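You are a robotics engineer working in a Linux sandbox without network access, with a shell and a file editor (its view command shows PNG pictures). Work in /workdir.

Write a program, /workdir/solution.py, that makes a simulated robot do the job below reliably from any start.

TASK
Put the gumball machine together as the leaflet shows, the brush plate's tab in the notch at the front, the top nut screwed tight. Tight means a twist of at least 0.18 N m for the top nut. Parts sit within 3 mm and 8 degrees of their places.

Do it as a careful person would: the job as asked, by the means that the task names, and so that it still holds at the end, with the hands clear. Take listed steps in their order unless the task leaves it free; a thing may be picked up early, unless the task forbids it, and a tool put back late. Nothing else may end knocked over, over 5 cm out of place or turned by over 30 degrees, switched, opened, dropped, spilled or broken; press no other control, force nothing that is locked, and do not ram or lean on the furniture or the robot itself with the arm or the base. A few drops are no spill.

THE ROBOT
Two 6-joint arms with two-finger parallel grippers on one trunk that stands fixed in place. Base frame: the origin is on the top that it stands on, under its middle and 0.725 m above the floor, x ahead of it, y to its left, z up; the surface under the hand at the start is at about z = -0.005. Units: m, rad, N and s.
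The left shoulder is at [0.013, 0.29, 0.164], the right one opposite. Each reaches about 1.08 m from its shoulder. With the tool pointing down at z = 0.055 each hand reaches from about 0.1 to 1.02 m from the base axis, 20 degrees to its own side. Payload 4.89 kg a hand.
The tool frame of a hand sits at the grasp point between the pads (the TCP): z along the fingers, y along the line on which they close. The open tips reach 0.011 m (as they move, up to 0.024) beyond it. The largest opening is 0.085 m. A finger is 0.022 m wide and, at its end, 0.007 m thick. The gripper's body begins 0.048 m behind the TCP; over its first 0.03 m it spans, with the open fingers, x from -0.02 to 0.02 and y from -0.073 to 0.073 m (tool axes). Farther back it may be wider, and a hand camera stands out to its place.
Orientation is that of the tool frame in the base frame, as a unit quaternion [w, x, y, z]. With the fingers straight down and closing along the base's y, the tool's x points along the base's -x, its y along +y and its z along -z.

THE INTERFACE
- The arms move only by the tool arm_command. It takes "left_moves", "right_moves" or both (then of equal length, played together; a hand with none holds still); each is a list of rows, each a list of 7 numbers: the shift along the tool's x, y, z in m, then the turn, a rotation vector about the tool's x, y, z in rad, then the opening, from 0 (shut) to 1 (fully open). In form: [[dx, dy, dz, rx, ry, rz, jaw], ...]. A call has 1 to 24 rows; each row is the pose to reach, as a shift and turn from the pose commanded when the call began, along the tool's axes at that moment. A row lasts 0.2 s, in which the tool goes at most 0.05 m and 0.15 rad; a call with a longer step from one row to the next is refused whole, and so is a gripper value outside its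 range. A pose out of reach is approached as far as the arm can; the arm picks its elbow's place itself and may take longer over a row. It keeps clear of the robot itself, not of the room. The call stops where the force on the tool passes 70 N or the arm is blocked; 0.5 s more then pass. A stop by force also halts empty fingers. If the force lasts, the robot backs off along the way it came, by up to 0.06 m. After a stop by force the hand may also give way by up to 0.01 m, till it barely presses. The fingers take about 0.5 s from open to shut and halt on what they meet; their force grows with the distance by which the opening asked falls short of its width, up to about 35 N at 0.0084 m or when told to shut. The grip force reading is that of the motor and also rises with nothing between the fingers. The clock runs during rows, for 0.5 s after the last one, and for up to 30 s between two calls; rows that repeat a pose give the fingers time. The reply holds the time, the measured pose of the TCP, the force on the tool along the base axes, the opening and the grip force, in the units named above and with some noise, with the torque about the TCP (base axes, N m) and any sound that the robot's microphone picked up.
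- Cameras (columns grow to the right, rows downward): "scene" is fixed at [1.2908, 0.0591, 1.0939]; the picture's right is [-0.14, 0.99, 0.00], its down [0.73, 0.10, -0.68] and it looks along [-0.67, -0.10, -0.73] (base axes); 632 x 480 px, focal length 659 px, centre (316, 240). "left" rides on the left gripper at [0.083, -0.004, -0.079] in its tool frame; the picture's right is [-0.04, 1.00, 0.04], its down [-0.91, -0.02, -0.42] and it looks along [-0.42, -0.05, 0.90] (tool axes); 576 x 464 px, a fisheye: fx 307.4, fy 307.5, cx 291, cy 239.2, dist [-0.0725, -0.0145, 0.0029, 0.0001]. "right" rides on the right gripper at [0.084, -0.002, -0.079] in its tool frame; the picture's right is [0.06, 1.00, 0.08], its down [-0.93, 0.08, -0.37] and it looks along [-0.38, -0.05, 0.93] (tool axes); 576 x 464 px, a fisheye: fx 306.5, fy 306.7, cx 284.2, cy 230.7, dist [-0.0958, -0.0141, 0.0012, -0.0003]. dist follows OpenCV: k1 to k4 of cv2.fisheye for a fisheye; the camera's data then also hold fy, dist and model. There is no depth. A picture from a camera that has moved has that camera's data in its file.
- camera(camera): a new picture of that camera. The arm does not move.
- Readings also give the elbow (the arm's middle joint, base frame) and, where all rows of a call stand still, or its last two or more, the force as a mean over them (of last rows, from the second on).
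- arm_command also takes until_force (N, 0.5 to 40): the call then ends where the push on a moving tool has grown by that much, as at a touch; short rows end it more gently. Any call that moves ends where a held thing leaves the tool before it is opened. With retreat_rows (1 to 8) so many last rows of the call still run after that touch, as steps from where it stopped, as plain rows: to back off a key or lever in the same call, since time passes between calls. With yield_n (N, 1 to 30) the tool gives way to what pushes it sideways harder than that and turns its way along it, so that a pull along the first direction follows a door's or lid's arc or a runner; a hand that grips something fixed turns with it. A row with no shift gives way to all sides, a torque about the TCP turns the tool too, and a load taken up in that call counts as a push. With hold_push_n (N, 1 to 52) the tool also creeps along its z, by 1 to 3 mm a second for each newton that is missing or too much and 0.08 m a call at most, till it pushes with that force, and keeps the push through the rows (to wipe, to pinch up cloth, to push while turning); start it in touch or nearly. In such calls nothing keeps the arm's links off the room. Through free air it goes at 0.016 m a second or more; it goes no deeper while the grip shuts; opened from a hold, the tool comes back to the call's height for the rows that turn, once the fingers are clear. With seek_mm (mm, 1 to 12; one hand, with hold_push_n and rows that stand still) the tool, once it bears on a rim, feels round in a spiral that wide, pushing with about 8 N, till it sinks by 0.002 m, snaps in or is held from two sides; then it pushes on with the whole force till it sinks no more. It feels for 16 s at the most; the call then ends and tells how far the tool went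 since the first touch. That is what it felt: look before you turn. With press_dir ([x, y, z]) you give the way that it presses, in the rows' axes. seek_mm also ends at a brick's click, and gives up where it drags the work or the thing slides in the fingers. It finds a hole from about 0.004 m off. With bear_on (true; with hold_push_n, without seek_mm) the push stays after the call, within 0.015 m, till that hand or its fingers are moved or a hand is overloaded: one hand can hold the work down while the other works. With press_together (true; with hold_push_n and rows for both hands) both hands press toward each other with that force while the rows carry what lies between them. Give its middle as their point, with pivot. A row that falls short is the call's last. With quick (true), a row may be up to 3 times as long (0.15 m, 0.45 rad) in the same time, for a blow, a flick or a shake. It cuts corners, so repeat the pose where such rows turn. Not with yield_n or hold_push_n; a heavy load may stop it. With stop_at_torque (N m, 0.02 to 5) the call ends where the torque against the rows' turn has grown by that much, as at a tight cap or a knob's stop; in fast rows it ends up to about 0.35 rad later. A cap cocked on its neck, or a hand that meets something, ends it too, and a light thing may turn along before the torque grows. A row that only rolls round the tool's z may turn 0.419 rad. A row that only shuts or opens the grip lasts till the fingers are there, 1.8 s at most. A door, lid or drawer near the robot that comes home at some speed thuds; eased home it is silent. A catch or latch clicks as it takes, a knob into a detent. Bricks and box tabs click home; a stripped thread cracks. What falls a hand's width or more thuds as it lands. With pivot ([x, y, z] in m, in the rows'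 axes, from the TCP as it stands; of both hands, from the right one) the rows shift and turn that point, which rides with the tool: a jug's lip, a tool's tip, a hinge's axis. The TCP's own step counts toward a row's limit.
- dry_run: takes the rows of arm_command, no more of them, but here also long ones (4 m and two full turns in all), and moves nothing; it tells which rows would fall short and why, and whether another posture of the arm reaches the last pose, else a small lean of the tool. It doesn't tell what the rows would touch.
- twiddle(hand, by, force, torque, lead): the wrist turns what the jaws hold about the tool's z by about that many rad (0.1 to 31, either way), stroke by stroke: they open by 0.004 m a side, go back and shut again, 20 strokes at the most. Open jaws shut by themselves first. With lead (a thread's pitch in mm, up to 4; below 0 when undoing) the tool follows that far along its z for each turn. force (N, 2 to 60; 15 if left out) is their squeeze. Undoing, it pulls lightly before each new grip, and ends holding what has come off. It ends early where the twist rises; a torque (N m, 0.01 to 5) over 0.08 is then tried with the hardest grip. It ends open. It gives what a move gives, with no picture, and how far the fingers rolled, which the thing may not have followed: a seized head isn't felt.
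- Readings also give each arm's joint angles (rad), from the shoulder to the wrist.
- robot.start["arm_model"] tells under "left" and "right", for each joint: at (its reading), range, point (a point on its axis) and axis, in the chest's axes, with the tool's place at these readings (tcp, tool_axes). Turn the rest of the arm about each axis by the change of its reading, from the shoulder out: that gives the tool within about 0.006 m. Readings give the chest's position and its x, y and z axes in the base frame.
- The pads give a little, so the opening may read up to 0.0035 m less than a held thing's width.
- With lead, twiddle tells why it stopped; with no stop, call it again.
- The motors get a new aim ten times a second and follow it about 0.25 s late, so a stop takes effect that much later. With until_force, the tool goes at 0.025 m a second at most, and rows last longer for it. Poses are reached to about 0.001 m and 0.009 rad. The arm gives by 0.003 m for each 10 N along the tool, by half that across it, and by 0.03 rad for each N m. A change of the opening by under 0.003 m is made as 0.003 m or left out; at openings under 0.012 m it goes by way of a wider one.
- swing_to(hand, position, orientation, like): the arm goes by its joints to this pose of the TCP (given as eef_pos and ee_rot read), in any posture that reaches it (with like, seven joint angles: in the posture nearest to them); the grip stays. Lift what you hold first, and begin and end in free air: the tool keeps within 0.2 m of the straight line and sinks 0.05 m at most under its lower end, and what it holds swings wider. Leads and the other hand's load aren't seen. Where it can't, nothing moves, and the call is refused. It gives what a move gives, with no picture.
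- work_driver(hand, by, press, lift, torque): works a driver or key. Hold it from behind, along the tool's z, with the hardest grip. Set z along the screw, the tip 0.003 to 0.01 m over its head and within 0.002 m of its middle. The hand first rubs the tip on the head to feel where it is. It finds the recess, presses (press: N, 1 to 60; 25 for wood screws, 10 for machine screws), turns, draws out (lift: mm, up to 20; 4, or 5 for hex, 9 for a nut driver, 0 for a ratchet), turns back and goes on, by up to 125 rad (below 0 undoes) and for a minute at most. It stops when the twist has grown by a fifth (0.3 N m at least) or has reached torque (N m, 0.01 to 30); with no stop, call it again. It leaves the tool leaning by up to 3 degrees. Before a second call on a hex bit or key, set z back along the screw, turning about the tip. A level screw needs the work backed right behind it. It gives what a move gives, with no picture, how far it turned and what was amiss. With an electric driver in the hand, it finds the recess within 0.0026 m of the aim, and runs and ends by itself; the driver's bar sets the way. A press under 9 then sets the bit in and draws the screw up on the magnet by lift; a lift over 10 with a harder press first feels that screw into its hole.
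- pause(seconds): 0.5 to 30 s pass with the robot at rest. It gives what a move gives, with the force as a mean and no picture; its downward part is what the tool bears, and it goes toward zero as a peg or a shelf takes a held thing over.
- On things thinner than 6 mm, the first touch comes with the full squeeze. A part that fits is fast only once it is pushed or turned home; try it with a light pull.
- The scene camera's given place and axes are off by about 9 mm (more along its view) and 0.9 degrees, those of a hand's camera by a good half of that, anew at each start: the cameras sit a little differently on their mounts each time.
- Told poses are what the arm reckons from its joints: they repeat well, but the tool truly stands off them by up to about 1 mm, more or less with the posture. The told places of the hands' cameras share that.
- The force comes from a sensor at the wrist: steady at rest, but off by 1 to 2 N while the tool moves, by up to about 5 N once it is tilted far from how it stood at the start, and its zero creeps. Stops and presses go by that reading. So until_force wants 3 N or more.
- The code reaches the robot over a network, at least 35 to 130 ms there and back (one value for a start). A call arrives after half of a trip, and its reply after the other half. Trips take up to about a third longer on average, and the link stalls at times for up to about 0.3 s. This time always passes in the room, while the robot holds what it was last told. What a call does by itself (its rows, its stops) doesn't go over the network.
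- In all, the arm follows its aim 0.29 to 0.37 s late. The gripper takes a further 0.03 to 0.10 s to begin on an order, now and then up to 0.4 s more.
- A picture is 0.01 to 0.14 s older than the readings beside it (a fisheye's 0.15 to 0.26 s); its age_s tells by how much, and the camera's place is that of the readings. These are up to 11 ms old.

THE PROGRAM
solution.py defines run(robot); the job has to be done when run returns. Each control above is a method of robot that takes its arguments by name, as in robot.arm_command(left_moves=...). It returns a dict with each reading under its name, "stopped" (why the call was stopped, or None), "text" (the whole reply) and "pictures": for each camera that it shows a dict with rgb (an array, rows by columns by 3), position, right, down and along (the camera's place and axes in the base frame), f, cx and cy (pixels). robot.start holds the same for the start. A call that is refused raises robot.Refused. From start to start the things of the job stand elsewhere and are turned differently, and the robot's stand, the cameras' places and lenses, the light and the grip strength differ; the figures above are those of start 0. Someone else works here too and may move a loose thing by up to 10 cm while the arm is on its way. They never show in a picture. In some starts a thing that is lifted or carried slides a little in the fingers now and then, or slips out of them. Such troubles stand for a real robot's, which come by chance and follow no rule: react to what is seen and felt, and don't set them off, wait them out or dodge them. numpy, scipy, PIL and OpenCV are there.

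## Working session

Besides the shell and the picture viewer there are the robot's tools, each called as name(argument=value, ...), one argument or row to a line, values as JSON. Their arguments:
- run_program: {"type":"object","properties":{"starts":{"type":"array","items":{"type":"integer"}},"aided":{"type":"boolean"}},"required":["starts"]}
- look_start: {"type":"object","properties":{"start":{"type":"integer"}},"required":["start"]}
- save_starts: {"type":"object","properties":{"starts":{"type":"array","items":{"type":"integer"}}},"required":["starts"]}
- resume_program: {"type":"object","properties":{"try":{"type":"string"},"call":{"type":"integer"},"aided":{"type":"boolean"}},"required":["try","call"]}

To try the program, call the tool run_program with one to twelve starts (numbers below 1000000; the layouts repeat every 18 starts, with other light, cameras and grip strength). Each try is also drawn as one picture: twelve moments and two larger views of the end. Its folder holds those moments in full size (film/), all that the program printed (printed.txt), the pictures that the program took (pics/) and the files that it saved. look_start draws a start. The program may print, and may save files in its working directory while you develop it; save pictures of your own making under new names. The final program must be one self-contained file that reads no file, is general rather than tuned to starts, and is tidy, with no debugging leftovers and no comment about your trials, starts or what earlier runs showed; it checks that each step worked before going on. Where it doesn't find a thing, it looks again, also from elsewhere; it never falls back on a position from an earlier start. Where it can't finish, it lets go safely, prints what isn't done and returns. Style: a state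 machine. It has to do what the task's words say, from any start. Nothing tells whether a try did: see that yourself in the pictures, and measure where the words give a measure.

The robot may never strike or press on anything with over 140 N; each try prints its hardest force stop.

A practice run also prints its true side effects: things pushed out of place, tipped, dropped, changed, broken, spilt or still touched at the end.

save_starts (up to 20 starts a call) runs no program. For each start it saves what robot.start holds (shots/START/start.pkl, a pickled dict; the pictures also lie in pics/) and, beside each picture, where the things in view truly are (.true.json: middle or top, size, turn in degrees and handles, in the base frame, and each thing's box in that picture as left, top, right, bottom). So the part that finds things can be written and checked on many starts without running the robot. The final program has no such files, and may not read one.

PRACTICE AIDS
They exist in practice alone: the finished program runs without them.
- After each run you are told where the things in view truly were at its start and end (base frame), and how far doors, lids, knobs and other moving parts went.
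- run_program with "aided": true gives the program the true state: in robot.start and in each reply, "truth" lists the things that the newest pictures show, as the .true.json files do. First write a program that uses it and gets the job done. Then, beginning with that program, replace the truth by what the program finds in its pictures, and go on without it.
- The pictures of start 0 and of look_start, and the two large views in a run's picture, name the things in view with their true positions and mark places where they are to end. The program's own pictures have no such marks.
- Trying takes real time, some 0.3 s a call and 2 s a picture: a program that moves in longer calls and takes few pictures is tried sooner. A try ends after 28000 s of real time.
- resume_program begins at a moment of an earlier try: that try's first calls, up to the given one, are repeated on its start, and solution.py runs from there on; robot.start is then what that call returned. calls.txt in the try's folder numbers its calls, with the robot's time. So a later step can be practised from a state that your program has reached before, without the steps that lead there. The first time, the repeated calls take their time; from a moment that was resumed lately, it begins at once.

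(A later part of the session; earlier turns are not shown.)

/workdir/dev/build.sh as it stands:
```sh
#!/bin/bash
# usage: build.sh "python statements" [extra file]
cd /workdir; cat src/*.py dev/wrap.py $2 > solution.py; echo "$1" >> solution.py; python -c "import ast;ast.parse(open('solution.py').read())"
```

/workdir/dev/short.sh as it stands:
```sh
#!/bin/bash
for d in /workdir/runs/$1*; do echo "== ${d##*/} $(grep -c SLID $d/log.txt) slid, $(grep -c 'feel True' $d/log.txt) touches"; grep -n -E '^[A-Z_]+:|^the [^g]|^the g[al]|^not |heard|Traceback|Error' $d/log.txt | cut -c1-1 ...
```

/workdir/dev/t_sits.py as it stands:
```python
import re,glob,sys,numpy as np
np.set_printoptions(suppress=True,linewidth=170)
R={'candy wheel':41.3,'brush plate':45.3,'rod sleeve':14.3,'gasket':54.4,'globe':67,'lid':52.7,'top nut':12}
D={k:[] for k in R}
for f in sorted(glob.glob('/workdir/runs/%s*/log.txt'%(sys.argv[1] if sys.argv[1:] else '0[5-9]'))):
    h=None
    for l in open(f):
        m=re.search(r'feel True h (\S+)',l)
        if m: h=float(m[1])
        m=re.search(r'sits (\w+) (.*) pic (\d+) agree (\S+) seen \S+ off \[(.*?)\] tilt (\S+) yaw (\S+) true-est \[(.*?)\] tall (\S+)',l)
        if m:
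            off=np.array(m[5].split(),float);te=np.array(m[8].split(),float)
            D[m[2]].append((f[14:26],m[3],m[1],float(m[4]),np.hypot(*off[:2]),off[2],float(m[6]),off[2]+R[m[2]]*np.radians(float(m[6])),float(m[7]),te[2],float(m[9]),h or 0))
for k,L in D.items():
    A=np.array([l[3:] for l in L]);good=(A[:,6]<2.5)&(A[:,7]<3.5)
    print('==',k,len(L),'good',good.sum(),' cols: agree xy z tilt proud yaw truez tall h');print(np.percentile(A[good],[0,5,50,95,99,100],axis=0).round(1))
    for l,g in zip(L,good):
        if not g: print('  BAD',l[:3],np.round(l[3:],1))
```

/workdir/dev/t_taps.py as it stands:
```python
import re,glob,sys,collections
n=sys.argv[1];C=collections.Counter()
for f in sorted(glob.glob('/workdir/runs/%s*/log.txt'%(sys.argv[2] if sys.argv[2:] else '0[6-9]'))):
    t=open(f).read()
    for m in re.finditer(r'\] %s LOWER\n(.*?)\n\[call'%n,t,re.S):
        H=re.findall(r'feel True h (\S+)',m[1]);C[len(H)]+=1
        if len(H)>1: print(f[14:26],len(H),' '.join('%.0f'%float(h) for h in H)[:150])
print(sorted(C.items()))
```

```bash
cd /workdir && cat dev/wrap.py; python dev/t_taps.py 1 08 | tail -30
```

```text
# ---- development wrapper ----
import pickle,time,os,sys,glob,traceback
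np.set_printoptions(precision=4,suppress=True,linewidth=200)
class Dv: calls=0;robot=None;pics=0;job=None;stop=None;resume=None;scene=()
def _ids(): return {**{'P'+k:v for k,v in globals().items() if isinstance(v,Part)},**{'S%d'%i:s for i,s in enumerate(STEPS)},**{'T'+s.name:s for s in State},**{'C'+k:v for k,v in globals().items() if isinstance(v,type) and v.__module__==Part.__module__},'robot':Dv.robot}
def dump(o,f):
    I={id(v):k for k,v in _ids().items() if v is not None}
    class P(pickle.Pickler):
        def persistent_id(s,x): return I.get(id(x))
    with open(f,'wb') as h: P(h).dump(o)
def undump(f):
    I=_ids()
    class U(pickle.Unpickler):
        def persistent_load(s,k): return I[k]
    return U(open(f,'rb')).load()
Lens.__getstate__=lambda s:{**{k:v for k,v in vars(s).items() if k!='all_rays'},'_shape':s.all_rays.shape}
def _set(s,d): h,w,_=d.pop('_shape');vars(s).update(d);s.all_rays=s.rays(np.stack(np.meshgrid(np.arange(w),np.arange(h)),-1))
Lens.__setstate__=_set
View.__getstate__=lambda s:{k:v for k,v in vars(s).items() if k in('rgb','lens','told','balls','solids')}
def _setv(s,d): vars(s).update(d);s.smooth=cv2.GaussianBlur(s.rgb.astype(np.float32),(0,0),0.8);s.clear=s.unblocked()
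View.__setstate__=_setv
def note(tag,*a):
    if a and isinstance(a[0],Thing):
        t,w=a[:2];R=a[2][:3,:3] if len(a)>2 else np.eye(3)
        print('   ',tag,t.part.name,'pic',Dv.pics-1,'agree %.2f seen %.2f'%(t.agreement,t.seen),'shift',((t.position-w.position)@R*1e3).round(2),'turn',(rotation_vector(t.pose[:3,:3]@w.pose[:3,:3].T)@R/DEG).round(2),'at',t.position)
    else: print('   ',tag,*a)
_call=Link.call
def call(s,control,**k):
    Dv.calls+=1;r=_call(s,control,**k)
    with open('replies.txt','a') as f: f.write(f'--- {Dv.calls} {control} { {a:b for a,b in k.items() if "moves" not in a} }\n{r.get("text")}\n')
    for l in r.get('text','').split('\n'):
        if re_sound(l): print('    !',Dv.calls,l)
    return r
def re_sound(l): return any(w in l for w in('sound','heard','click','thud','crack','left the','slip'))
Link.call=call
_look=Bench.look
def look(s,hand,close=False):
    v=_look(s,hand,close);j=Dv.job
    dump(dict(view=v,side=hand.side,tool=hand.pose(),state=j.state.name,things=s.things,built=s.built,held=hand.load,grip=j.grip and {k:v for k,v in vars(j.grip).items() if k!='hand'},scale=s.scale,table=s.table,call=Dv.calls,readings={k:v for k,v in s.link.readings.items() if k not in('pictures','arm_model')}),'pic%03d.pkl'%Dv.pics);Dv.pics+=1
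    return v
Bench.look=look
_act=Job.act
def act(s):
    n=len(s.bench.built)
    rd=s.bench.link.readings;s.bench.link.readings={k:v for k,v in rd.items() if k!='pictures'}
    ov,s.bench.overview=s.bench.overview,[]
    if ov and not os.path.exists('overview.pkl'): dump(ov,'overview.pkl')
    dump((s,Dv.calls,Dv.pics),'state%d.pkl'%Dv.calls) if not os.path.exists('state%d.pkl'%Dv.calls) else None
    s.bench.overview=ov
    print('[call %d t %.0f real %.0f] %d %s'%(Dv.calls,rd['time'],time.time()-Dv.t0,n,s.state.name),flush=True)
    if Dv.stop and (n,s.state.name)==Dv.stop and Dv.acted: return State.DONE
    Dv.acted=True
    r=_act(s)
    if s.state is State.CHOOSE and s.grip: print('    grip',s.grip.hand.side,s.grip.hold,s.grip.side,'yaws %.0f %.0f room %.0f'%(s.grip.pick_yaw/DEG,s.grip.place_yaw/DEG,s.grip.room*1e3),'' if s.spot is None else s.spot[:2,3])
    return r
Job.act=act
def run(robot):
    Dv.robot=robot;Dv.t0=time.time();Dv.acted=False
    if Dv.resume:
        Dv.job,Dv.calls,Dv.pics=undump(glob.glob('/workdir/runs/%s*/state%d.pkl'%Dv.resume)[0]);Dv.job.bench.link.readings=robot.start;Dv.job.bench.overview=undump(glob.glob('/workdir/runs/%s*/overview.pkl'%Dv.resume[0])[0])
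    else: Dv.job=Job(robot)
    try: (probe if 'probe' in globals() else Job.run)(Dv.job)
    except Exception: traceback.print_exc(file=sys.stdout)
def tru(j,*names):
    r=j.bench.link.call('camera',camera='scene')
    print('    TRUE',[(t['name'],t['centre'],t['foot_top_z'],t['yaw']) for t in r.get('truth',[]) if any(n in t['name'] for n in names)])

NM={'lid':'gumball machine lid','base':'gumball machine base'}
def vs_truth(t):
    T=[x for x in (getattr(Dv,'truth',None) or []) if x['name']==NM.get(t.part.name,t.part.name)]
    if not T: return ''
    c=apply(t.sized,np.array([{'brush plate':16.5,'base':6.3}.get(t.part.name,0),0,t.part.height/2])*MM)
    return 'true-est %s tall %+.0f'%(((np.array(T[0]['centre'])-c)*1e3).round(0),np.diff(T[0]['foot_top_z'])[0]*1e3-t.part.height*t.scale)+(' yaw %.0f'%(wrap((360/t.part.period)*((T[0]['yaw']-90)*DEG-yaw_of(t.pose)))*t.part.period/360/DEG) if t.part.period else '')
_call2=Link.call
def call2(s,control,**k):
    r=_call2(s,control,**k)
    if control=='camera': Dv.truth=r.get('truth')
    if control=='twiddle': print('    twiddle',k['torque'],r['fingers rolled'],r['stopped'])
    return r
Link.call=call2
_fit=Thing.fitted
def fitted(s,*a,**k):
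    r=_fit(s,*a,**k);who=sys._getframe(1).f_code.co_name
    if who in('approach','grasp','follow_machine','check_base','aim'): print('    fit %s pic %d agree %.2f seen %.2f shift'%(s.part.name,Dv.pics-1,r.agreement,r.seen),((r.position-s.position)*1e3).round(1),'yaw %.1f'%(wrap(yaw_of(r.pose)-yaw_of(s.pose))/DEG),vs_truth(r))
    if who=='free_fit': Dv.free=max(getattr(Dv,'free',0),r.agreement)
    return r
Thing.fitted=fitted
_ch=Job.check_hold
def check_hold(s):
    w=s.hand.load;Dv.free=0
    try: return _ch(s)
    finally:
        t=s.hand.load;p=s.step.low+5;d=(t.point(p)-w.point(p))*1e3;a=rotation_vector(t.pose[:3,:3]@w.pose[:3,:3].T)/DEG
        print('    %s pic %d agree %.2f free %.2f slide'%('SLID' if length(d)>1.5 or length(a)>2 else 'hold',Dv.pics-1,t.agreement,Dv.free),d.round(1),'turn',a.round(1),vs_truth(s.hand.carried()))
Job.check_hold=check_hold
_feel=Hand.feel
def feel(s,shift,force):
    f=s.read('force');r=_feel(s,shift,force);j=Dv.job
    if j.state.name!='GRASP' or r: print('    feel',r,'h %.1f'%(j.height() if s.load else (apply(s.pose(),(-PAD_HALF_WIDTH,0,PAD_TIP))[2]-j.bench.table)/j.metres(1)),'df',(s.read('force')-f).round(1))
    return r
Hand.feel=feel

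_follow=Hand.follow
def follow(s,path,*a):
    if s.load and sys._getframe(1).f_code.co_name!='look_past': print('    route',np.array(path)[:,:4].round(2).tolist() if a else 'planner')
    return _follow(s,path,*a)
Hand.follow=follow
_find=Bench.find
def find(s,part,views,*a,**k):
    r=_find(s,part,views,*a,**k)
    if Dv.job and Dv.job.state.name!='SURVEY': t=s.things.get(part);print('    find',part.name,'pic',Dv.pics-1,r and ('%.2f'%t.agreement,t.part.tip,t.middle,t.pose[:3,2],vs_truth(t)))
    return r
Bench.find=find
import builtins
def print(*a,**k):
    if Dv.robot is None: return builtins.print(*a,**k)
    with open('log.txt','a') as f:
        builtins.print(*a,**k,file=f)
        e=sys.exc_info()[1]
        if e is not None and not isinstance(e,Trouble): traceback.print_exc(file=f)
_sits=Job.sits
def sits(s,t):
    r=_sits(s,t);w=s.seated(s.step);e=inverse(w.pose)@t.pose
    print('    sits',r,t.part.name,'pic %d agree %.2f seen %.1f off'%(Dv.pics-1,t.agreement,t.seen),((t.middle-w.middle)*1e3).round(1),'tilt %.1f yaw %.1f'%(tilt_of(e)/DEG,yaw_of(e)/DEG),vs_truth(w))
    return r
Job.sits=sits
080_start703 36 88 89 89 88 90 89 91 89 89 89 88 88 90 90 90 89 88 88 88 88 88 89 90 89 90 90 89 88 87 87 88 88 90 90 90 87
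080_start704 11 85 85 85 85 85 85 85 85 85 85 84
082_start716 36 86 86 86 86 86 88 88 88 88 88 88 88 88 88 88 88 88 88 88 88 88 88 88 88 88 88 88 88 88 88 88 88 88 88 88 88
084_start736 16 97 97 98 90 91 90 89 89 88 88 88 88 91 90 90 84
[(1, 25), (11, 1), (16, 1), (36, 2)]
```

```bash
cd /workdir && dev/build.sh "" && df -h /workdir | tail -1 && ls runs | tail -3
```

```text
/dev/vda        252G   25G   57G  31% /
084_start735
084_start736
085_start728
```

run_program(
  starts=[736,728,703,716,738,739,740,741,742,743,744,745],
  aided=true,
)

```text
start 736: the program ran to its end; ended at 967 s after 425 calls; force stops 0; side effects: none; picture: runs/086_start736/film.png
truly, at the start (base frame, m): candy wheel middle [0.376, -0.098, 0.009], turned -7.0 degrees; brush plate middle [0.398, 0.164, 0.004], turned 96.0 degrees; rod sleeve middle [0.367, -0.206, 0.035], turned 161.0 degrees; gasket middle [0.037, -0.227, 0.0], turned -45.0 degrees; globe middle [0.446, 0.365, 0.052], turned 10.0 degrees; gumball machine lid middle [0.136, -0.067, 0.011], turned -130.0 degrees; top nut middle [0.294, 0.284, 0.008], turned -19.0 degrees; scrap tray middle [0.608, 0.502, 0.009], turned 51.0 degrees; thumb nut middle [0.533, 0.607, 0.009], turned -83.0 degrees; thumb nut middle [0.492, 0.564, 0.009], turned -38.0 degrees; thumb nut middle [0.571, 0.662, 0.009], turned -35.0 degrees; clamp plate middle [0.647, 0.735, 0.003], turned 50.0 degrees; gumball machine base middle [0.275, 0.063, 0.108], turned 24.0 degrees; leaflet middle [0.483, 0.833, 0.132], turned 50.0 degrees; new rubber ring middle [0.863, 0.738, 0.004], turned -40.0 degrees
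truly, at the end (base frame, m): candy wheel middle [0.272, 0.068, 0.079], turned 24.0 degrees; brush plate middle [0.279, 0.054, 0.085], turned 24.0 degrees; rod sleeve middle [0.273, 0.068, 0.132], turned -159.0 degrees; gasket middle [0.273, 0.069, 0.069], turned -81.0 degrees; globe middle [0.273, 0.068, 0.129], turned 0.0 degrees; gumball machine lid middle [0.272, 0.069, 0.194], turned -115.0 degrees; top nut middle [0.272, 0.069, 0.221], turned -50.0 degrees; gumball machine base middle [0.275, 0.063, 0.108], turned 24.0 degrees

start 728: the program ran to its end; ended at 813 s after 355 calls; force stops 0; side effects: none; picture: runs/086_start728/film.png
truly, at the start (base frame, m): candy wheel middle [0.16, 0.651, 0.004], turned -121.0 degrees; brush plate middle [0.198, 0.315, -0.001], turned -176.0 degrees; rod sleeve middle [0.257, 0.852, 0.031], turned -130.0 degrees; gasket middle [0.159, 0.846, -0.006], turned -106.0 degrees; globe middle [0.158, 0.148, 0.049], turned -172.0 degrees; gumball machine lid middle [0.34, 0.686, 0.006], turned 154.0 degrees; top nut middle [0.342, 0.241, 0.002], turned 68.0 degrees; thumb nut middle [0.404, -0.049, 0.004], turned 157.0 degrees; thumb nut middle [0.415, -0.099, 0.004], turned -180.0 degrees; thumb nut middle [0.406, -0.164, 0.004], turned 179.0 degrees; leaflet middle [0.593, -0.246, 0.122], turned -91.0 degrees; scrap tray middle [0.241, -0.058, 0.004], turned -83.0 degrees; clamp plate middle [0.404, -0.273, -0.002], turned -91.0 degrees; leaflet middle [0.568, 0.791, 0.122], turned -104.0 degrees
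truly, at the end (base frame, m): candy wheel middle [0.265, 0.473, 0.077], turned -111.0 degrees; brush plate middle [0.25, 0.48, 0.083], turned -111.0 degrees; rod sleeve middle [0.264, 0.474, 0.133], turned -146.0 degrees; gasket middle [0.264, 0.474, 0.067], turned -114.0 degrees; globe middle [0.264, 0.473, 0.129], turned -85.0 degrees; gumball machine lid middle [0.264, 0.474, 0.198], turned 139.0 degrees; top nut middle [0.264, 0.474, 0.226], turned -62.0 degrees; gumball machine base middle [0.258, 0.476, 0.107], turned -112.0 degrees

start 703: the program ran to its end; ended at 959 s after 370 calls; force stops 0; side effects: none; picture: runs/086_start703/film.png
truly, at the start (base frame, m): candy wheel middle [0.226, -0.279, 0.009], turned 146.0 degrees; brush plate middle [0.273, -0.051, 0.004], turned 157.0 degrees; rod sleeve middle [0.496, -0.221, 0.037], turned 144.0 degrees; gasket middle [0.762, -0.349, -0.001], turned 98.0 degrees; globe middle [0.175, 0.133, 0.056], turned 65.0 degrees; gumball machine lid middle [0.462, -0.427, 0.011], turned 150.0 degrees; top nut middle [0.147, -0.052, 0.007], turned 162.0 degrees; gumball machine base middle [0.345, -0.166, 0.116], turned 121.0 degrees; leaflet middle [0.338, -0.6, 0.118], turned 130.0 degrees
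truly, at the end (base frame, m): candy wheel middle [0.339, -0.17, 0.085], turned 1.0 degrees; brush plate middle [0.353, -0.161, 0.091], turned 120.0 degrees; rod sleeve middle [0.34, -0.169, 0.143], turned 158.0 degrees; gasket middle [0.34, -0.169, 0.074], turned 112.0 degrees; globe middle [0.34, -0.169, 0.139], turned 17.0 degrees; gumball machine lid middle [0.34, -0.17, 0.21], turned -166.0 degrees; top nut middle [0.339, -0.169, 0.239], turned -59.0 degrees; leaflet middle [0.338, -0.6, 0.118], turned 130.0 degrees; gumball machine base middle [0.345, -0.166, 0.116], turned 121.0 degrees

start 716: the program ran to its end; ended at 870 s after 366 calls; force stops 0; side effects: none; picture: runs/086_start716/film.png
truly, at the start (base frame, m): candy wheel middle [0.131, -0.277, 0.008], turned 150.0 degrees; brush plate middle [0.231, -0.104, 0.002], turned 4.0 degrees; rod sleeve middle [0.258, -0.392, 0.037], turned 134.0 degrees; gasket middle [0.413, -0.405, -0.003], turned 110.0 degrees; globe middle [0.175, 0.105, 0.056], turned 54.0 degrees; gumball machine lid middle [0.565, -0.251, 0.01], turned -44.0 degrees; top nut middle [0.149, -0.125, 0.006], turned 37.0 degrees; leaflet middle [0.272, -0.65, 0.132], turned 132.0 degrees; gumball machine base middle [0.321, -0.209, 0.118], turned 130.0 degrees
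truly, at the end (base frame, m): candy wheel middle [0.317, -0.214, 0.085], turned 4.0 degrees; brush plate middle [0.329, -0.204, 0.092], turned 131.0 degrees; rod sleeve middle [0.316, -0.214, 0.145], turned 179.0 degrees; gasket middle [0.316, -0.213, 0.074], turned 141.0 degrees; globe middle [0.316, -0.214, 0.142], turned -1.0 degrees; gumball machine lid middle [0.316, -0.213, 0.215], turned -36.0 degrees; top nut middle [0.316, -0.213, 0.245], turned -161.0 degrees

start 738: the program ran to its end; ended at 927 s after 383 calls; force stops 0; side effects: none; picture: runs/086_start738/film.png
truly, at the start (base frame, m): candy wheel middle [0.52, -0.192, 0.009], turned 179.0 degrees; brush plate middle [0.373, 0.004, 0.003], turned 74.0 degrees; rod sleeve middle [0.24, -0.238, 0.036], turned -81.0 degrees; gasket middle [0.639, -0.306, -0.001], turned -49.0 degrees; globe middle [0.166, 0.175, 0.053], turned -151.0 degrees; gumball machine lid middle [0.489, -0.347, 0.011], turned -23.0 degrees; top nut middle [0.21, -0.124, 0.007], turned 105.0 degrees; leaflet middle [0.356, -0.508, 0.123], turned 146.0 degrees; gumball machine base middle [0.324, -0.137, 0.111], turned -175.0 degrees
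truly, at the end (base frame, m): candy wheel middle [0.325, -0.143, 0.081], turned -176.0 degrees; brush plate middle [0.323, -0.127, 0.087], turned -175.0 degrees; rod sleeve middle [0.325, -0.143, 0.136], turned -72.0 degrees; gasket middle [0.325, -0.144, 0.071], turned -20.0 degrees; globe middle [0.324, -0.143, 0.133], turned 173.0 degrees; gumball machine lid middle [0.325, -0.143, 0.201], turned 8.0 degrees; top nut middle [0.325, -0.143, 0.228], turned -32.0 degrees

start 739: the program ran to its end; ended at 895 s after 355 calls; force stops 0; side effects: none; picture: runs/086_start739/film.png
truly, at the start (base frame, m): candy wheel middle [0.226, -0.279, 0.009], turned 146.0 degrees; brush plate middle [0.273, -0.051, 0.004], turned 157.0 degrees; rod sleeve middle [0.496, -0.221, 0.037], turned 144.0 degrees; gasket middle [0.762, -0.349, -0.001], turned 98.0 degrees; globe middle [0.175, 0.133, 0.056], turned 65.0 degrees; gumball machine lid middle [0.462, -0.427, 0.011], turned 150.0 degrees; top nut middle [0.147, -0.052, 0.007], turned 162.0 degrees; leaflet middle [0.337, -0.601, 0.118], turned 130.0 degrees; gumball machine base middle [0.345, -0.166, 0.116], turned 121.0 degrees
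truly, at the end (base frame, m): candy wheel middle [0.34, -0.169, 0.085], turned 1.0 degrees; brush plate middle [0.353, -0.16, 0.091], turned 121.0 degrees; rod sleeve middle [0.34, -0.169, 0.143], turned 157.0 degrees; gasket middle [0.34, -0.17, 0.074], turned 111.0 degrees; globe middle [0.34, -0.17, 0.139], turned 20.0 degrees; gumball machine lid middle [0.34, -0.169, 0.21], turned -165.0 degrees; top nut middle [0.339, -0.169, 0.239], turned -100.0 degrees; gumball machine base middle [0.345, -0.166, 0.116], turned 121.0 degrees

start 740: the program ran to its end; ended at 1001 s after 448 calls; force stops 0; side effects: none; picture: runs/086_start740/film.png
truly, at the start (base frame, m): candy wheel middle [0.556, -0.26, 0.014], turned 133.0 degrees; brush plate middle [0.311, -0.02, 0.008], turned -138.0 degrees; rod sleeve middle [0.516, -0.037, 0.043], turned -104.0 degrees; gasket middle [0.782, -0.4, 0.003], turned 8.0 degrees; globe middle [0.165, 0.069, 0.062], turned -151.0 degrees; gumball machine lid middle [0.503, -0.401, 0.016], turned 33.0 degrees; top nut middle [0.267, -0.283, 0.012], turned -42.0 degrees; leaflet middle [0.361, -0.572, 0.131], turned 146.0 degrees; gumball machine base middle [0.381, -0.187, 0.124], turned 163.0 degrees
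truly, at the end (base frame, m): candy wheel middle [0.379, -0.194, 0.092], turned 162.0 degrees; brush plate middle [0.383, -0.178, 0.098], turned 162.0 degrees; rod sleeve middle [0.379, -0.193, 0.152], turned -119.0 degrees; gasket middle [0.381, -0.193, 0.081], turned 23.0 degrees; globe middle [0.38, -0.194, 0.148], turned 173.0 degrees; gumball machine lid middle [0.38, -0.194, 0.221], turned 64.0 degrees; top nut middle [0.38, -0.193, 0.251], turned 88.0 degrees; leaflet middle [-0.391, 0.045, 0.131], turned 139.0 degrees; thumb nut middle [-0.123, 0.045, 0.013], turned 24.0 degrees

start 741: the program ran to its end; ended at 957 s after 372 calls; force stops 0; side effects: none; picture: runs/086_start741/film.png
truly, at the start (base frame, m): candy wheel middle [0.448, -0.024, 0.009], turned 105.0 degrees; brush plate middle [0.268, -0.093, 0.004], turned 116.0 degrees; rod sleeve middle [0.361, -0.319, 0.036], turned 82.0 degrees; gasket middle [0.667, -0.366, -0.001], turned -10.0 degrees; globe middle [0.151, 0.087, 0.054], turned 31.0 degrees; gumball machine lid middle [0.563, -0.269, 0.011], turned 130.0 degrees; top nut middle [0.141, -0.203, 0.007], turned -49.0 degrees; leaflet middle [0.329, -0.608, 0.121], turned 141.0 degrees; gumball machine base middle [0.366, -0.188, 0.112], turned 162.0 degrees
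truly, at the end (base frame, m): candy wheel middle [0.364, -0.194, 0.082], turned 42.0 degrees; brush plate middle [0.369, -0.179, 0.088], turned 162.0 degrees; rod sleeve middle [0.364, -0.194, 0.138], turned 111.0 degrees; gasket middle [0.365, -0.194, 0.072], turned 14.0 degrees; globe middle [0.363, -0.194, 0.135], turned -22.0 degrees; gumball machine lid middle [0.364, -0.195, 0.203], turned 143.0 degrees; top nut middle [0.364, -0.194, 0.232], turned -87.0 degrees; thumb nut middle [-0.125, 0.081, 0.009], turned 47.0 degrees

start 742: the program ran to its end; ended at 1141 s after 484 calls; force stops 0; side effects: none; picture: runs/086_start742/film.png
truly, at the start (base frame, m): candy wheel middle [0.716, -0.394, 0.008], turned -66.0 degrees; brush plate middle [0.785, -0.167, 0.003], turned -48.0 degrees; rod sleeve middle [0.495, -0.259, 0.036], turned -133.0 degrees; gasket middle [0.699, -0.649, -0.002], turned 154.0 degrees; globe middle [0.542, 0.045, 0.054], turned -3.0 degrees; gumball machine lid middle [0.555, -0.48, 0.01], turned -31.0 degrees; top nut middle [0.689, -0.059, 0.006], turned 88.0 degrees; gumball machine base middle [0.63, -0.251, 0.113], turned 41.0 degrees; thumb nut middle [0.503, 0.286, 0.007], turned -40.0 degrees
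truly, at the end (base frame, m): candy wheel middle [0.626, -0.246, 0.083], turned 162.0 degrees; brush plate middle [0.637, -0.258, 0.089], turned 41.0 degrees; rod sleeve middle [0.627, -0.247, 0.14], turned -163.0 degrees; gasket middle [0.626, -0.247, 0.072], turned -175.0 degrees; globe middle [0.625, -0.246, 0.136], turned -31.0 degrees; gumball machine lid middle [0.626, -0.246, 0.206], turned 30.0 degrees; top nut middle [0.626, -0.247, 0.235], turned -18.0 degrees; leaflet middle [0.271, -0.487, 0.124], turned 79.0 degrees; gumball machine base middle [0.63, -0.251, 0.113], turned 41.0 degrees

start 743: the program ran to its end; ended at 857 s after 360 calls; force stops 0; side effects: none; picture: runs/086_start743/film.png
truly, at the start (base frame, m): candy wheel middle [0.668, -0.478, 0.012], turned 141.0 degrees; brush plate middle [0.293, -0.071, 0.007], turned 40.0 degrees; rod sleeve middle [0.536, 0.017, 0.038], turned 91.0 degrees; gasket middle [0.685, -0.123, 0.002], turned -39.0 degrees; globe middle [0.151, 0.11, 0.056], turned 91.0 degrees; gumball machine lid middle [0.537, -0.339, 0.014], turned 11.0 degrees; top nut middle [0.251, -0.171, 0.01], turned 138.0 degrees; leaflet middle [0.376, -0.553, 0.137], turned 146.0 degrees; gumball machine base middle [0.393, -0.158, 0.111], turned 164.0 degrees
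truly, at the end (base frame, m): candy wheel middle [0.391, -0.163, 0.082], turned 167.0 degrees; brush plate middle [0.396, -0.148, 0.088], turned 162.0 degrees; rod sleeve middle [0.392, -0.164, 0.136], turned 75.0 degrees; gasket middle [0.393, -0.163, 0.072], turned -39.0 degrees; globe middle [0.391, -0.163, 0.133], turned 48.0 degrees; gumball machine lid middle [0.392, -0.163, 0.198], turned 39.0 degrees; top nut middle [0.392, -0.163, 0.225], turned 19.0 degrees; gumball machine base middle [0.393, -0.157, 0.111], turned 164.0 degrees; thumb nut middle [-0.16, 0.113, 0.012], turned 31.0 degrees; thumb nut middle [-0.117, 0.075, 0.012], turned 68.0 degrees; thumb nut middle [-0.213, 0.161, 0.012], turned 86.0 degrees; leaflet middle [-0.395, 0.054, 0.137], turned 140.0 degrees; scrap tray middle [-0.017, 0.221, 0.011], turned 130.0 degrees

start 744: the program ran to its end; ended at 1412 s after 601 calls; force stops 0; side effects: none; picture: runs/086_start744/film.png
truly, at the start (base frame, m): candy wheel middle [0.766, -0.24, 0.008], turned 168.0 degrees; brush plate middle [0.643, 0.028, 0.003], turned -16.0 degrees; rod sleeve middle [0.778, -0.092, 0.034], turned 170.0 degrees; gasket middle [0.573, -0.559, -0.002], turned 88.0 degrees; globe middle [0.666, 0.158, 0.052], turned -12.0 degrees; gumball machine lid middle [0.606, -0.377, 0.01], turned 14.0 degrees; top nut middle [0.443, -0.095, 0.006], turned 174.0 degrees; thumb nut middle [0.512, 0.372, 0.008], turned -56.0 degrees; gumball machine base middle [0.623, -0.177, 0.108], turned 103.0 degrees; leaflet middle [0.291, -0.401, 0.123], turned 91.0 degrees; scrap tray middle [0.664, 0.387, 0.006], turned 75.0 degrees; thumb nut middle [0.523, 0.438, 0.008], turned 44.0 degrees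; thumb nut middle [0.531, 0.502, 0.008], turned -18.0 degrees
truly, at the end (base frame, m): candy wheel middle [0.617, -0.177, 0.078], turned -37.0 degrees; brush plate middle [0.631, -0.174, 0.085], turned 102.0 degrees; rod sleeve middle [0.617, -0.178, 0.133], turned 164.0 degrees; gasket middle [0.618, -0.178, 0.069], turned 110.0 degrees; globe middle [0.617, -0.178, 0.13], turned -115.0 degrees; gumball machine lid middle [0.617, -0.177, 0.196], turned 22.0 degrees; top nut middle [0.617, -0.178, 0.223], turned -141.0 degrees; leaflet middle [0.291, -0.401, 0.123], turned 91.0 degrees

start 745: the program ran to its end; ended at 924 s after 372 calls; force stops 0; side effects: none; picture: runs/086_start745/film.png
truly, at the start (base frame, m): candy wheel middle [0.471, 0.114, 0.008], turned -160.0 degrees; brush plate middle [0.107, 0.06, 0.003], turned -89.0 degrees; rod sleeve middle [0.38, -0.009, 0.034], turned -150.0 degrees; gasket middle [-0.02, -0.168, -0.002], turned -37.0 degrees; globe middle [0.569, 0.221, 0.051], turned -57.0 degrees; gumball machine lid middle [0.207, 0.298, 0.01], turned 108.0 degrees; top nut middle [0.388, 0.221, 0.006], turned -72.0 degrees; thumb nut middle [0.528, 0.587, 0.008], turned -75.0 degrees; scrap tray middle [0.639, 0.536, 0.007], turned 38.0 degrees; thumb nut middle [0.573, 0.626, 0.008], turned -80.0 degrees; thumb nut middle [0.631, 0.674, 0.008], turned -95.0 degrees; clamp plate middle [0.703, 0.758, 0.002], turned 104.0 degrees; leaflet middle [0.547, 0.857, 0.123], turned 45.0 degrees
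truly, at the end (base frame, m): candy wheel middle [0.269, 0.093, 0.078], turned -139.0 degrees; brush plate middle [0.283, 0.096, 0.084], turned 101.0 degrees; rod sleeve middle [0.269, 0.092, 0.132], turned -135.0 degrees; gasket middle [0.269, 0.093, 0.068], turned -52.0 degrees; globe middle [0.268, 0.093, 0.128], turned -53.0 degrees; gumball machine lid middle [0.268, 0.093, 0.194], turned 95.0 degrees; top nut middle [0.268, 0.093, 0.221], turned -178.0 degrees; gumball machine base middle [0.274, 0.094, 0.107], turned 102.0 degrees
```

```bash
cd /workdir && dev/short.sh 086; for n in 0 1 2 5 6; do echo "taps $n"; python dev/t_taps.py $n 086; done; python dev/t_force2.py 086; python dev/t_sits.py 086 | tail -20
```

```text
== 086_start703 4 slid, 18 touches
== 086_start716 3 slid, 20 touches
== 086_start728 1 slid, 19 touches
== 086_start736 0 slid, 47 touches
52:LOWER: the candy wheel does not go down to its seat
== 086_start738 1 slid, 14 touches
== 086_start739 0 slid, 14 touches
== 086_start740 1 slid, 49 touches
154:the globe is not where it was
== 086_start741 0 slid, 15 touches
168:APPROACH: no free way for the left arm
== 086_start742 1 slid, 24 touches
15:    ! 52 heard: thud
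17:CARRY: the candy wheel slipped out of the fingers
78:GRASP: the fingers met something on their way to the brush plate
== 086_start743 0 slid, 19 touches
== 086_start744 4 slid, 28 touches
84:LOWER: the brush plate does not go down to its seat
176:CARRY: the globe slipped out of the fingers
209:GRASP: the globe slipped out of the fingers
228:    ! 420 heard: thud
230:CARRY: the globe slipped out of the fingers
272:GRASP: the lid slipped out of the fingers
== 086_start745 1 slid, 17 touches
taps 0
086_start736 32 202 202 202 202 202 202 202 202 202 202 202 202 202 202 202 202 202 202 202 202 202 202 202 202 202 201 202 202 202 202 202 202
086_start740 35 202 202 202 202 202 202 202 202 202 202 202 202 202 202 202 202 202 202 203 202 202 202 141 106 98 96 94 92 88 85 84 81 80 73 70
086_start743 4 203 202 202 70
086_start744 3 202 202 70
[(1, 9), (3, 1), (4, 1), (32, 1), (35, 1)]
taps 1
086_start716 3 93 93 82
086_start744 9 94 92 89 87 86 86 86 86 86
086_start744 2 88 84
[(1, 10), (2, 1), (3, 1), (9, 1)]
taps 2
[(1, 12)]
taps 5
[(1, 12)]
taps 6
086_start703 5 227 227 226 225 223
086_start728 6 224 224 225 225 224 220
086_start739 2 225 222
086_start741 2 225 224
086_start743 3 227 227 222
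086_start745 2 225 224
[(1, 6), (2, 3), (3, 1), (5, 1), (6, 1)]
086 703 n 5 first 226.6 last 223.1 lid 185.6 fix [0.3 0.3] nut [-0.5  0.9] -0.0 lid [ 0.5 -0.9] 0.0
086 716 n 1 first 221.9 last 221.9 lid 185.8 fix [0.0 0.0] nut [ 0.5 -0.9] -0.0 lid [0.0 0.0] 0.0
086 728 n 6 first 224.4 last 220.4 lid 184.8 fix [ 1.4 -0.1] nut [-0.7  0.6] -1.0 lid [-0.2  1.4] -0.0
086 736 n 1 first 221.5 last 221.5 lid 185.7 fix [0.0 0.0] nut [ 0.8 -0.6] -1.0 lid [ 0.8 -0.6] -2.0
086 738 n 1 first 221.9 last 221.9 lid 185.5 fix [0.0 0.0] nut [0.0 0.0] -1.0 lid [0.0 0.0] -1.0
086 739 n 2 first 225.2 last 222.1 lid 185.3 fix [-0.2 -0.1] nut [ 1.0 -0.3] 1.0 lid [ 1.0 -0.3] 1.0
086 740 n 1 first 222.4 last 222.4 lid 186.3 fix [0.0 0.0] nut [ 1.4 -0.2] 2.0 lid [0.0 0.0] 0.0
086 741 n 2 first 225.3 last 224.2 lid 186.5 fix [1.0 0.3] nut [ 0.9 -0.4] 0.0 lid [0.0 0.0] -0.0
086 742 n 1 first 222.9 last 222.9 lid 184.8 fix [0.0 0.0] nut [ 1.0 -0.0] 3.0 lid [ 0.0 -0.0] 1.0
086 743 n 3 first 226.7 last 221.8 lid 186.1 fix [-0.8 -0.2] nut [ 1.4 -0.4] 2.0 lid [0.0 0.0] 0.0
086 744 n 1 first 223.8 last 223.8 lid 185.5 fix [0.0 0.0] nut [2.0 0.2] 1.0 lid [-0.1  1.0] -0.0
086 745 n 2 first 224.7 last 223.9 lid 185.1 fix [-0.2 -0.6] nut [-0.0  0.0] 1.0 lid [-0.4 -0.9] -0.0
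[[ 0.4  0.2 -1.   0.  -1.   0.  -1.  -1.  76.1]
 [ 0.5  0.2 -0.9  0.  -0.9  0.  -1.  -1.  76.5]
 [ 0.5  0.7  0.2  0.   0.2  0.  -0.  -1.  77.8]
 [ 0.7  1.3  2.7  0.   2.7  0.   1.4  0.  80.7]
 [ 0.8  1.3  3.1  0.   3.1  0.   1.9  0.  80.8]
 [ 0.8  1.3  3.2  0.   3.2  0.   2.   0.  80.8]]
== lid 12 good 12  cols: agree xy z tilt proud yaw truez tall h
[[  0.8   0.1  -1.7   0.3  -1.1   0.   -1.   -1.  184.8]
 [  0.8   0.2  -1.4   0.4  -1.    0.   -1.   -1.  184.8]
 [  0.8   0.8  -0.2   0.7   0.6   0.   -1.    0.  185.6]
 [  0.8   1.4   0.8   1.3   1.5   0.    0.4   0.4 186.4]
 [  0.8   1.5   0.9   1.5   1.7  -0.    0.9   0.9 186.5]
 [  0.8   1.5   0.9   1.6   1.8   0.    1.    1.  186.5]]
== top nut 12 good 12  cols: agree xy z tilt proud yaw truez tall h
[[  0.6   0.1  -2.8   0.   -2.8   0.   -2.   -1.  219.8]
 [  0.7   0.2  -1.9   0.   -1.9   0.   -2.   -0.4 220. ]
 [  0.8   0.6   0.2   0.    0.2   0.    0.   -0.  221.3]
 [  0.9   1.1   1.8   0.    1.8   0.    2.    0.4 223.5]
 [  0.9   1.3   2.1   0.    2.1   0.    2.    0.9 223.7]
 [  0.9   1.4   2.2   0.    2.2   0.    2.    1.  223.8]]
```

```bash
cd /workdir && sed -n 1,75p runs/086_start736/log.txt | cut -c1-170; echo; sed -n 1,62p runs/086_start740/log.txt | cut -c1-170
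```

```text
[call 0 t 0 real 0] 0 SURVEY
[call 32 t 98 real 186] 0 CHOOSE
    grip right (56, 6) 0 yaws 353 384 room 36 
[call 32 t 98 real 186] 0 SIGHT
    fit base pic 15 agree 0.85 seen 2.00 shift [ 0.7  0.1 -0.3] yaw -0.6 true-est [-1.  0. -1.] tall -0 yaw 0
[call 39 t 116 real 203] 0 APPROACH
    fit candy wheel pic 16 agree 0.99 seen 1.00 shift [ 1.2 -0.1  0. ] yaw -0.0 true-est [-1. -1. -1.] tall +0 yaw 0
    fit candy wheel pic 17 agree 1.00 seen 1.00 shift [ 0.  -0.1  0. ] yaw 0.1 true-est [-1. -1. -1.] tall +0 yaw 0
[call 43 t 122 real 211] 0 GRASP
    fit candy wheel pic 18 agree 0.99 seen 0.47 shift [0.4 0.2 0. ] yaw 0.0 true-est [-2. -1. -1.] tall +0 yaw 0
    hold pic 19 agree 0.98 free 0.99 slide [ 0.2 -0.   0.3] turn [ 0. -0. -0.] true-est [-2. -0. -1.] tall +0 yaw 0
[call 51 t 131 real 229] 0 CARRY
    route [[0.38, -0.1, 0.04, -0.13], [0.35, -0.06, 0.04, 0.41], [0.35, -0.06, 0.25, 0.41], [0.27, 0.07, 0.25, 0.41]]
[call 53 t 140 real 238] 0 AIM
    hold pic 20 agree 0.99 free 0.98 slide [-0.1  0.  -0.2] turn [ 0.2  0.  -0.2] true-est [-1. -1. -1.] tall +0 yaw -0
    fit base pic 20 agree 0.00 seen 0.00 shift [0. 0. 0.] yaw 0.0 true-est [-1.  0. -1.] tall -0 yaw 0
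    hold pic 21 agree 0.99 free 0.98 slide [-0.  -0.1 -0.1] turn [-0.1 -0.   0.1] true-est [-1. -1. -1.] tall +0 yaw 0
[call 56 t 142 real 244] 0 LOWER
    hold pic 22 agree 0.98 free 0.99 slide [-0.3  0.  -0.4] turn [-0.  0.  0.] true-est [-2. -1. -1.] tall +1 yaw 0
    feel True h 202.2 df [-0.2 -0.2  1.8]
    feel True h 202.0 df [0.1 0.2 1.2]
    feel True h 202.1 df [ 0.9 -3.3  1.9]
    feel True h 202.2 df [ 0.3 -2.9  2. ]
    feel True h 201.9 df [-0.9 -1.8  1.9]
    feel True h 202.0 df [ 0.  -0.4  2.2]
    feel True h 202.1 df [ 0.7 -2.2  3.2]
    feel True h 202.1 df [-2.5 -0.4  3.4]
    feel True h 202.0 df [ 0.8 -3.3  2.5]
    feel True h 202.0 df [0.3 0.  0.5]
    feel True h 201.8 df [-0.3 -0.4  1.7]
    feel True h 201.9 df [-0.1  0.2  1.3]
    feel True h 201.9 df [-2.1 -1.   2.3]
    feel True h 201.8 df [ 0.4 -1.6  2.8]
    feel True h 202.0 df [-0.4  1.   2.6]
    feel True h 202.2 df [-0.9  1.   2.9]
    feel True h 201.9 df [-1.1 -0.4  1.9]
    feel True h 201.5 df [-0.5 -0.2  2. ]
    feel True h 201.5 df [ 1.8 -0.2  1.6]
    feel True h 201.8 df [ 0.7 -0.2  1.6]
    feel True h 201.7 df [-0.3 -0.9  2.5]
    feel True h 201.6 df [2.3 0.6 2.4]
    feel True h 201.9 df [-0.2  0.2  1.7]
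    feel True h 201.7 df [-0.2  0.1  1.1]
    feel True h 201.5 df [-0.4 -0.4  2.7]
    feel True h 201.3 df [ 0.6 -1.3  2.9]
    feel True h 201.9 df [0.1 0.  1.9]
    feel True h 202.3 df [0.2 0.3 2.5]
    feel True h 202.0 df [-0.1  0.4  2.5]
    feel True h 201.9 df [0.3 1.  3.2]
    feel True h 202.1 df [-0.2  0.4  1.5]
    feel True h 201.8 df [-0.1  0.3  2.2]
LOWER: the candy wheel does not go down to its seat
[call 122 t 224 real 338] 0 RETRY
[call 123 t 227 real 342] 0 SIGHT
    fit base pic 25 agree 0.81 seen 1.18 shift [-0.   0.7 -0.2] yaw 0.5 true-est [-1. -0. -1.] tall -0 yaw -0
[call 128 t 233 real 351] 0 AIM
    hold pic 26 agree 0.92 free 0.93 slide [0.2 0.5 0.3] turn [-0.1 -0.   0.1] true-est [-1. -1. -1.] tall +1 yaw -0
    fit base pic 26 agree 0.82 seen 0.59 shift [ 0.3 -0.3  0. ] yaw -0.4 true-est [-1. -0. -1.] tall -0 yaw 0
    hold pic 27 agree 0.87 free 0.91 slide [ 0.1 -0.3  0.1] turn [ 0. -0. -0.] true-est [-1. -1.  0.] tall +1 yaw -0
[call 131 t 236 real 359] 0 LOWER
    hold pic 28 agree 0.98 free 0.99 slide [-0.1 -0.2 -0.1] turn [ 0.1 -0.  -0.1] true-est [-1. -1. -1.] tall +1 yaw -0
    feel False h 186.1 df [-0.5  0.3 -0.4]
    feel False h 140.8 df [0.2 0.1 0. ]
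    feel False h 95.9 df [0.2 0.  0.2]
    feel True h 69.7 df [ 0.1 -0.1  1.3]
[call 138 t 257 real 383] 0 RELEASE
[call 141 t 262 real 387] 0 INSPECT
    fit base pic 31 agree 0.81 seen 2.03 shift [-0.6 -0.5 -1.1] yaw 0.1 true-est [-0.  0.  0.] tall -0 yaw -0
    sits True candy wheel pic 31 agree 0.89 seen 3.0 off [ 0.3 -0.7 -1.5] tilt 1.2 yaw -0.5 true-est [-1. -1. -1.] tall +0 yaw -0
[call 147 t 269 real 397] 0 NEXT
[call 147 t 269 real 397] 1 CHOOSE
    grip right (56, 5) 0 yaws 6 -66 room 37 
[call 147 t 269 real 397] 1 SIGHT
    fit base pic 34 agree 0.81 seen 1.90 shift [-0.3 -1.3  0.1] yaw -0.6 true-est [-0.  1. -1.] tall -0 yaw 0
[call 153 t 280 real 408] 1 APPROACH

[call 0 t 0 real 0] 0 SURVEY
[call 30 t 91 real 165] 0 CHOOSE
    grip right (56, 6) 0 yaws 358 388 room 58 
[call 30 t 91 real 165] 0 SIGHT
    fit base pic 15 agree 0.86 seen 1.93 shift [ 0.7 -0.2  0.7] yaw -0.3 true-est [-1.  0. -1.] tall +0 yaw 1
[call 38 t 112 real 190] 0 APPROACH
    fit candy wheel pic 16 agree 1.00 seen 1.00 shift [ 0.6 -0.1  0. ] yaw 0.0 true-est [ 1.  1. -0.] tall +0 yaw 0
    fit candy wheel pic 17 agree 0.99 seen 0.95 shift [0.1 0.5 0. ] yaw 0.0 true-est [ 0.  0. -0.] tall +0 yaw 0
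[call 42 t 118 real 198] 0 GRASP
    fit candy wheel pic 18 agree 0.98 seen 0.53 shift [-0.6 -0.4  0. ] yaw -0.1 true-est [ 1.  0. -0.] tall +0 yaw 0
    hold pic 19 agree 0.95 free 0.97 slide [-0.1  0.1 -0.1] turn [ 0.  0. -0.] true-est [ 1.  0. -1.] tall +0 yaw 0
[call 50 t 128 real 210] 0 CARRY
    route [[0.56, -0.26, 0.04, -0.04], [0.54, -0.25, 0.04, 0.48], [0.54, -0.25, 0.28, 0.48], [0.38, -0.19, 0.28, 0.48]]
[call 52 t 138 real 220] 0 AIM
    hold pic 20 agree 0.90 free 0.90 slide [-0.1  0.3 -0.2] turn [-0.  0.  0.] true-est [1. 1. 0.] tall +0 yaw -0
    fit base pic 20 agree 0.00 seen 0.00 shift [0. 0. 0.] yaw 0.0 true-est [-1.  0. -0.] tall +0 yaw 1
    hold pic 21 agree 0.90 free 0.92 slide [ 0.2 -0.1  0.3] turn [ 0.  0. -0.] true-est [1. 1. 0.] tall +0 yaw -0
[call 55 t 139 real 225] 0 LOWER
    hold pic 22 agree 0.94 free 0.95 slide [-0.   0.  -0.1] turn [ 0.  0. -0.] true-est [ 1.  1. -1.] tall +1 yaw 0
    feel True h 202.4 df [0.1 0.7 1.8]
    feel True h 202.5 df [-0.1  0.4  1. ]
    feel True h 202.5 df [0.  0.2 1.4]
    feel True h 202.3 df [-0.2 -0.1  1. ]
    feel True h 202.3 df [0.5 0.2 1.4]
    feel True h 202.3 df [ 0.4 -2.   1.8]
    feel True h 202.4 df [-0.4  0.2  2.3]
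    feel True h 202.4 df [ 1.5 -1.8  3.2]
    feel True h 202.3 df [ 0.4 -0.2  2.6]
    feel True h 202.2 df [-1.  -0.9  3.2]
    feel True h 202.3 df [-0.2  0.3  3.7]
    feel True h 202.1 df [ 1.9 -0.8  3.4]
    feel True h 202.3 df [0.3 2.  3.5]
    feel True h 202.1 df [-0.7 -0.9  3.7]
    feel True h 202.2 df [ 0.8 -2.9  4.3]
    feel True h 202.1 df [-1.1 -1.6  3.3]
    feel True h 202.5 df [-0.3 -1.1  2.6]
    feel True h 202.4 df [-1.   0.5  2.3]
    feel True h 202.6 df [-0.4  2.1  2.5]
    feel True h 202.3 df [-0.4  0.7  4.5]
    feel True h 202.1 df [3.1 2.3 2.5]
    feel True h 202.1 df [2.7 0.9 3.2]
    feel False h 159.0 df [-0.8 -0.9  2.1]
    feel True h 141.1 df [ 1.5 -0.8 -2.6]
    feel True h 106.3 df [ 1.7 -0.9  0.1]
    feel True h 98.2 df [0.2 0.3 0.2]
    feel True h 95.7 df [0.3 3.4 1.3]
    feel True h 93.8 df [0.8 3.4 1.6]
    feel True h 92.3 df [0.1 2.4 1.2]
    feel True h 88.3 df [0.4 2.6 1.1]
    feel True h 85.3 df [1.  2.9 0.9]
    feel True h 84.1 df [1.  2.8 1.6]
    feel True h 81.2 df [0.7 3.  1.4]
    feel True h 79.8 df [-0.1  3.2  0.9]
    feel True h 73.3 df [-0.1  3.   3.1]
    feel True h 70.2 df [0.2 2.5 3.5]
[call 128 t 245 real 353] 0 RELEASE
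[call 131 t 251 real 359] 0 INSPECT
    fit base pic 25 agree 0.82 seen 1.89 shift [-0.2 -0.1  0.3] yaw 0.5 true-est [-0.  0. -1.] tall +0 yaw 0
    sits True candy wheel pic 25 agree 0.93 seen 3.0 off [0.  0.8 0.8] tilt 0.2 yaw -0.7 true-est [1. 2. 0.] tall +0 yaw -1
[call 137 t 258 real 367] 0 NEXT
[call 137 t 258 real 367] 1 CHOOSE
    grip right (56, 5) 0 yaws 402 343 room 44 
```

```bash
cd /workdir && python dev/t_taps.py 0 0[678] | cut -c1-150 | tail -40; cat dev/pics.py; cat dev/cl.sh
```

```text
063_start302 3 203 203 70
063_start303 6 203 202 202 202 202 71
063_start310 7 202 202 202 202 202 202 70
063_start313 8 206 74 74 74 74 73 74 73
064_start401 10 203 203 203 203 203 203 203 203 203 70
064_start403 2 201 70
064_start404 4 203 202 202 71
064_start405 16 204 204 204 204 203 204 204 203 204 204 203 204 203 203 203 70
064_start407 4 202 202 123 70
064_start408 8 202 201 201 201 202 202 202 70
064_start411 2 202 70
066_start501 7 77 77 77 77 77 77 77
066_start502 2 202 70
066_start505 4 202 202 202 71
066_start508 3 202 201 70
066_start510 2 202 70
066_start511 4 202 201 201 70
074_start620 32 203 203 203 203 203 203 203 203 203 203 203 203 203 204 204 204 203 203 203 203 203 203 203 203 203 204 204 204 204 203 203 203
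076_start612 13 201 201 201 202 201 201 201 201 201 201 201 201 70
076_start613 12 204 204 204 204 204 204 204 204 204 204 204 72
076_start620 5 203 203 203 203 70
076_start621 3 202 201 70
078_start620 10 203 203 203 203 203 145 139 133 120 71
080_start696 82 210 209 209 208 207 205 205 196 190 190 186 182 181 179 178 179 177 177 177 176 176 175 177 174 177 173 165 164 164 162 161 161 158 15
080_start696 9 205 205 74 73 73 74 73 73 73
080_start697 32 202 202 202 202 202 202 202 202 203 202 202 203 202 202 202 150 136 133 128 125 121 112 102 98 96 91 88 86 82 78 75 71
080_start699 13 202 202 202 201 202 202 201 201 201 201 202 201 70
080_start704 2 182 70
082_start707 24 203 203 203 203 203 203 203 203 202 203 203 202 203 203 203 203 203 204 203 203 203 203 203 71
082_start712 14 201 201 201 201 201 201 201 201 201 201 201 201 201 70
082_start713 16 202 202 202 202 202 202 202 202 202 202 202 202 202 202 202 70
084_start728 4 202 201 202 70
084_start735 9 215 214 215 202 172 99 91 84 72
084_start736 11 202 202 202 202 202 202 202 202 202 202 70
086_start736 32 202 202 202 202 202 202 202 202 202 202 202 202 202 202 202 202 202 202 202 202 202 202 202 202 202 201 202 202 202 202 202 202
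086_start740 35 202 202 202 202 202 202 202 202 202 202 202 202 202 202 202 202 202 202 203 202 202 202 141 106 98 96 94 92 88 85 84 81 80 73 70
086_start743 4 203 202 202 70
086_start744 3 202 202 70
[(1, 43), (2, 5), (3, 4), (4, 6), (5, 1), (6, 1), (7, 2), (8, 2), (9, 2), (10, 2), (11, 1), (12, 1), (13, 2), (14, 1), (16, 2), (24, 1), (32, 3), (35,
exec(open('/workdir/dev/off.py').read())
exec(open('/workdir/dev/wrap.py').read())
def pic(run,i): return undump(glob.glob(f'/workdir/runs/{run}*/pic{i:03d}.pkl')[0])
def held(p): return replace(p['held'],pose=p['tool']@p['held'].pose)
def show(run,I,cols=3,scale=.8): mont([pic(run,i)['view'].rgb for i in I],cols,scale=scale)
if len(sys.argv)>2 and sys.argv[0].endswith('pics.py'):
    if os.path.exists('/tmp/v.png'): os.remove('/tmp/v.png')
    show(sys.argv[1],[int(a) for a in sys.argv[2:]])
def state(run,c):
    j=undump(glob.glob(f'/workdir/runs/{run}*/state{c}.pkl')[0])[0]
    for f in glob.glob(f'/workdir/runs/{run}*/overview.pkl')[:bool(c)]: j.bench.overview=undump(f)
    return j
def sideview(p,h=(60,110),r=70,res=.2,g=5,c=None):
    v=p['view'];b=p['things'][BASE];s=p['scale'];c=b.position if c is None else c;a=azimuth(v.eye-c)
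    return plane(dict(rgb=v.rgb),c,s*heading(a+np.pi/2),s*UP,(-r,r),h,res,.8,g,v.pixels)
def job_after_survey(run):
    j=state(run,0);b=j.bench;P=[];i=0
    while True:
        try: p=pic(run,i)
        except IndexError: return None
        if p['state']!='SURVEY': break
        P.append(p);i+=1
    f=glob.glob(f'/workdir/runs/{run}*')[0]+'/survey.pkl'
    if os.path.exists(f): L,b.leaflets=undump(f)
    else:
        L={}
        for h in b.hands:
            own=[q['view'] for q in P[:10] if q['side']==h.side];L[h.side]=own[0].lens
            for v in own: v.lens=own[0].lens
            calibrate_aim(own);calibrate_place(own,h.mount,h.read('width'));calibrate_colour(own)
        for q in P[10:]+[p]: L[q['side']]=q['view'].lens
    for q in P: q['view'].lens=L[q['side']];q['view'].clear=q['view'].unblocked()
    b.overview=[q['view'] for q in P];b.things,b.scale,b.table=p['things'],p['scale'],p['table'];b.link.readings=P[-1]['readings'];b.handled=set()
    if not os.path.exists(f): b.leaflets=[replace(l,table=b.table) for l in find_leaflets(b.overview[:10],FEET)];dump((L,b.leaflets),f)
    return j
RUNS18=["042_start126",'037_start37','042_start128','037_start39','041_start58','042_start131','037_start42']+['041_start%d'%i for i in (79,80,81,82)]+['042_start137']+['041_start%d'%i for i in range(84,90)]
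FEET=np.array([(.06,.42,.03),(.06,-.42,.03)])
#!/bin/bash
# condensed log: cl.sh RUN from to
sed -n "$2,$3p" /workdir/runs/$1*/log.txt | sed 's/  */ /g; s/ real [0-9]*//' | awk '/feel (True|False)/{s=s (($2=="True")?"":"~") $4 " "; next} {if(s)print "  h: " s; s=""; print}' | cut -c1-${4:-150}
```

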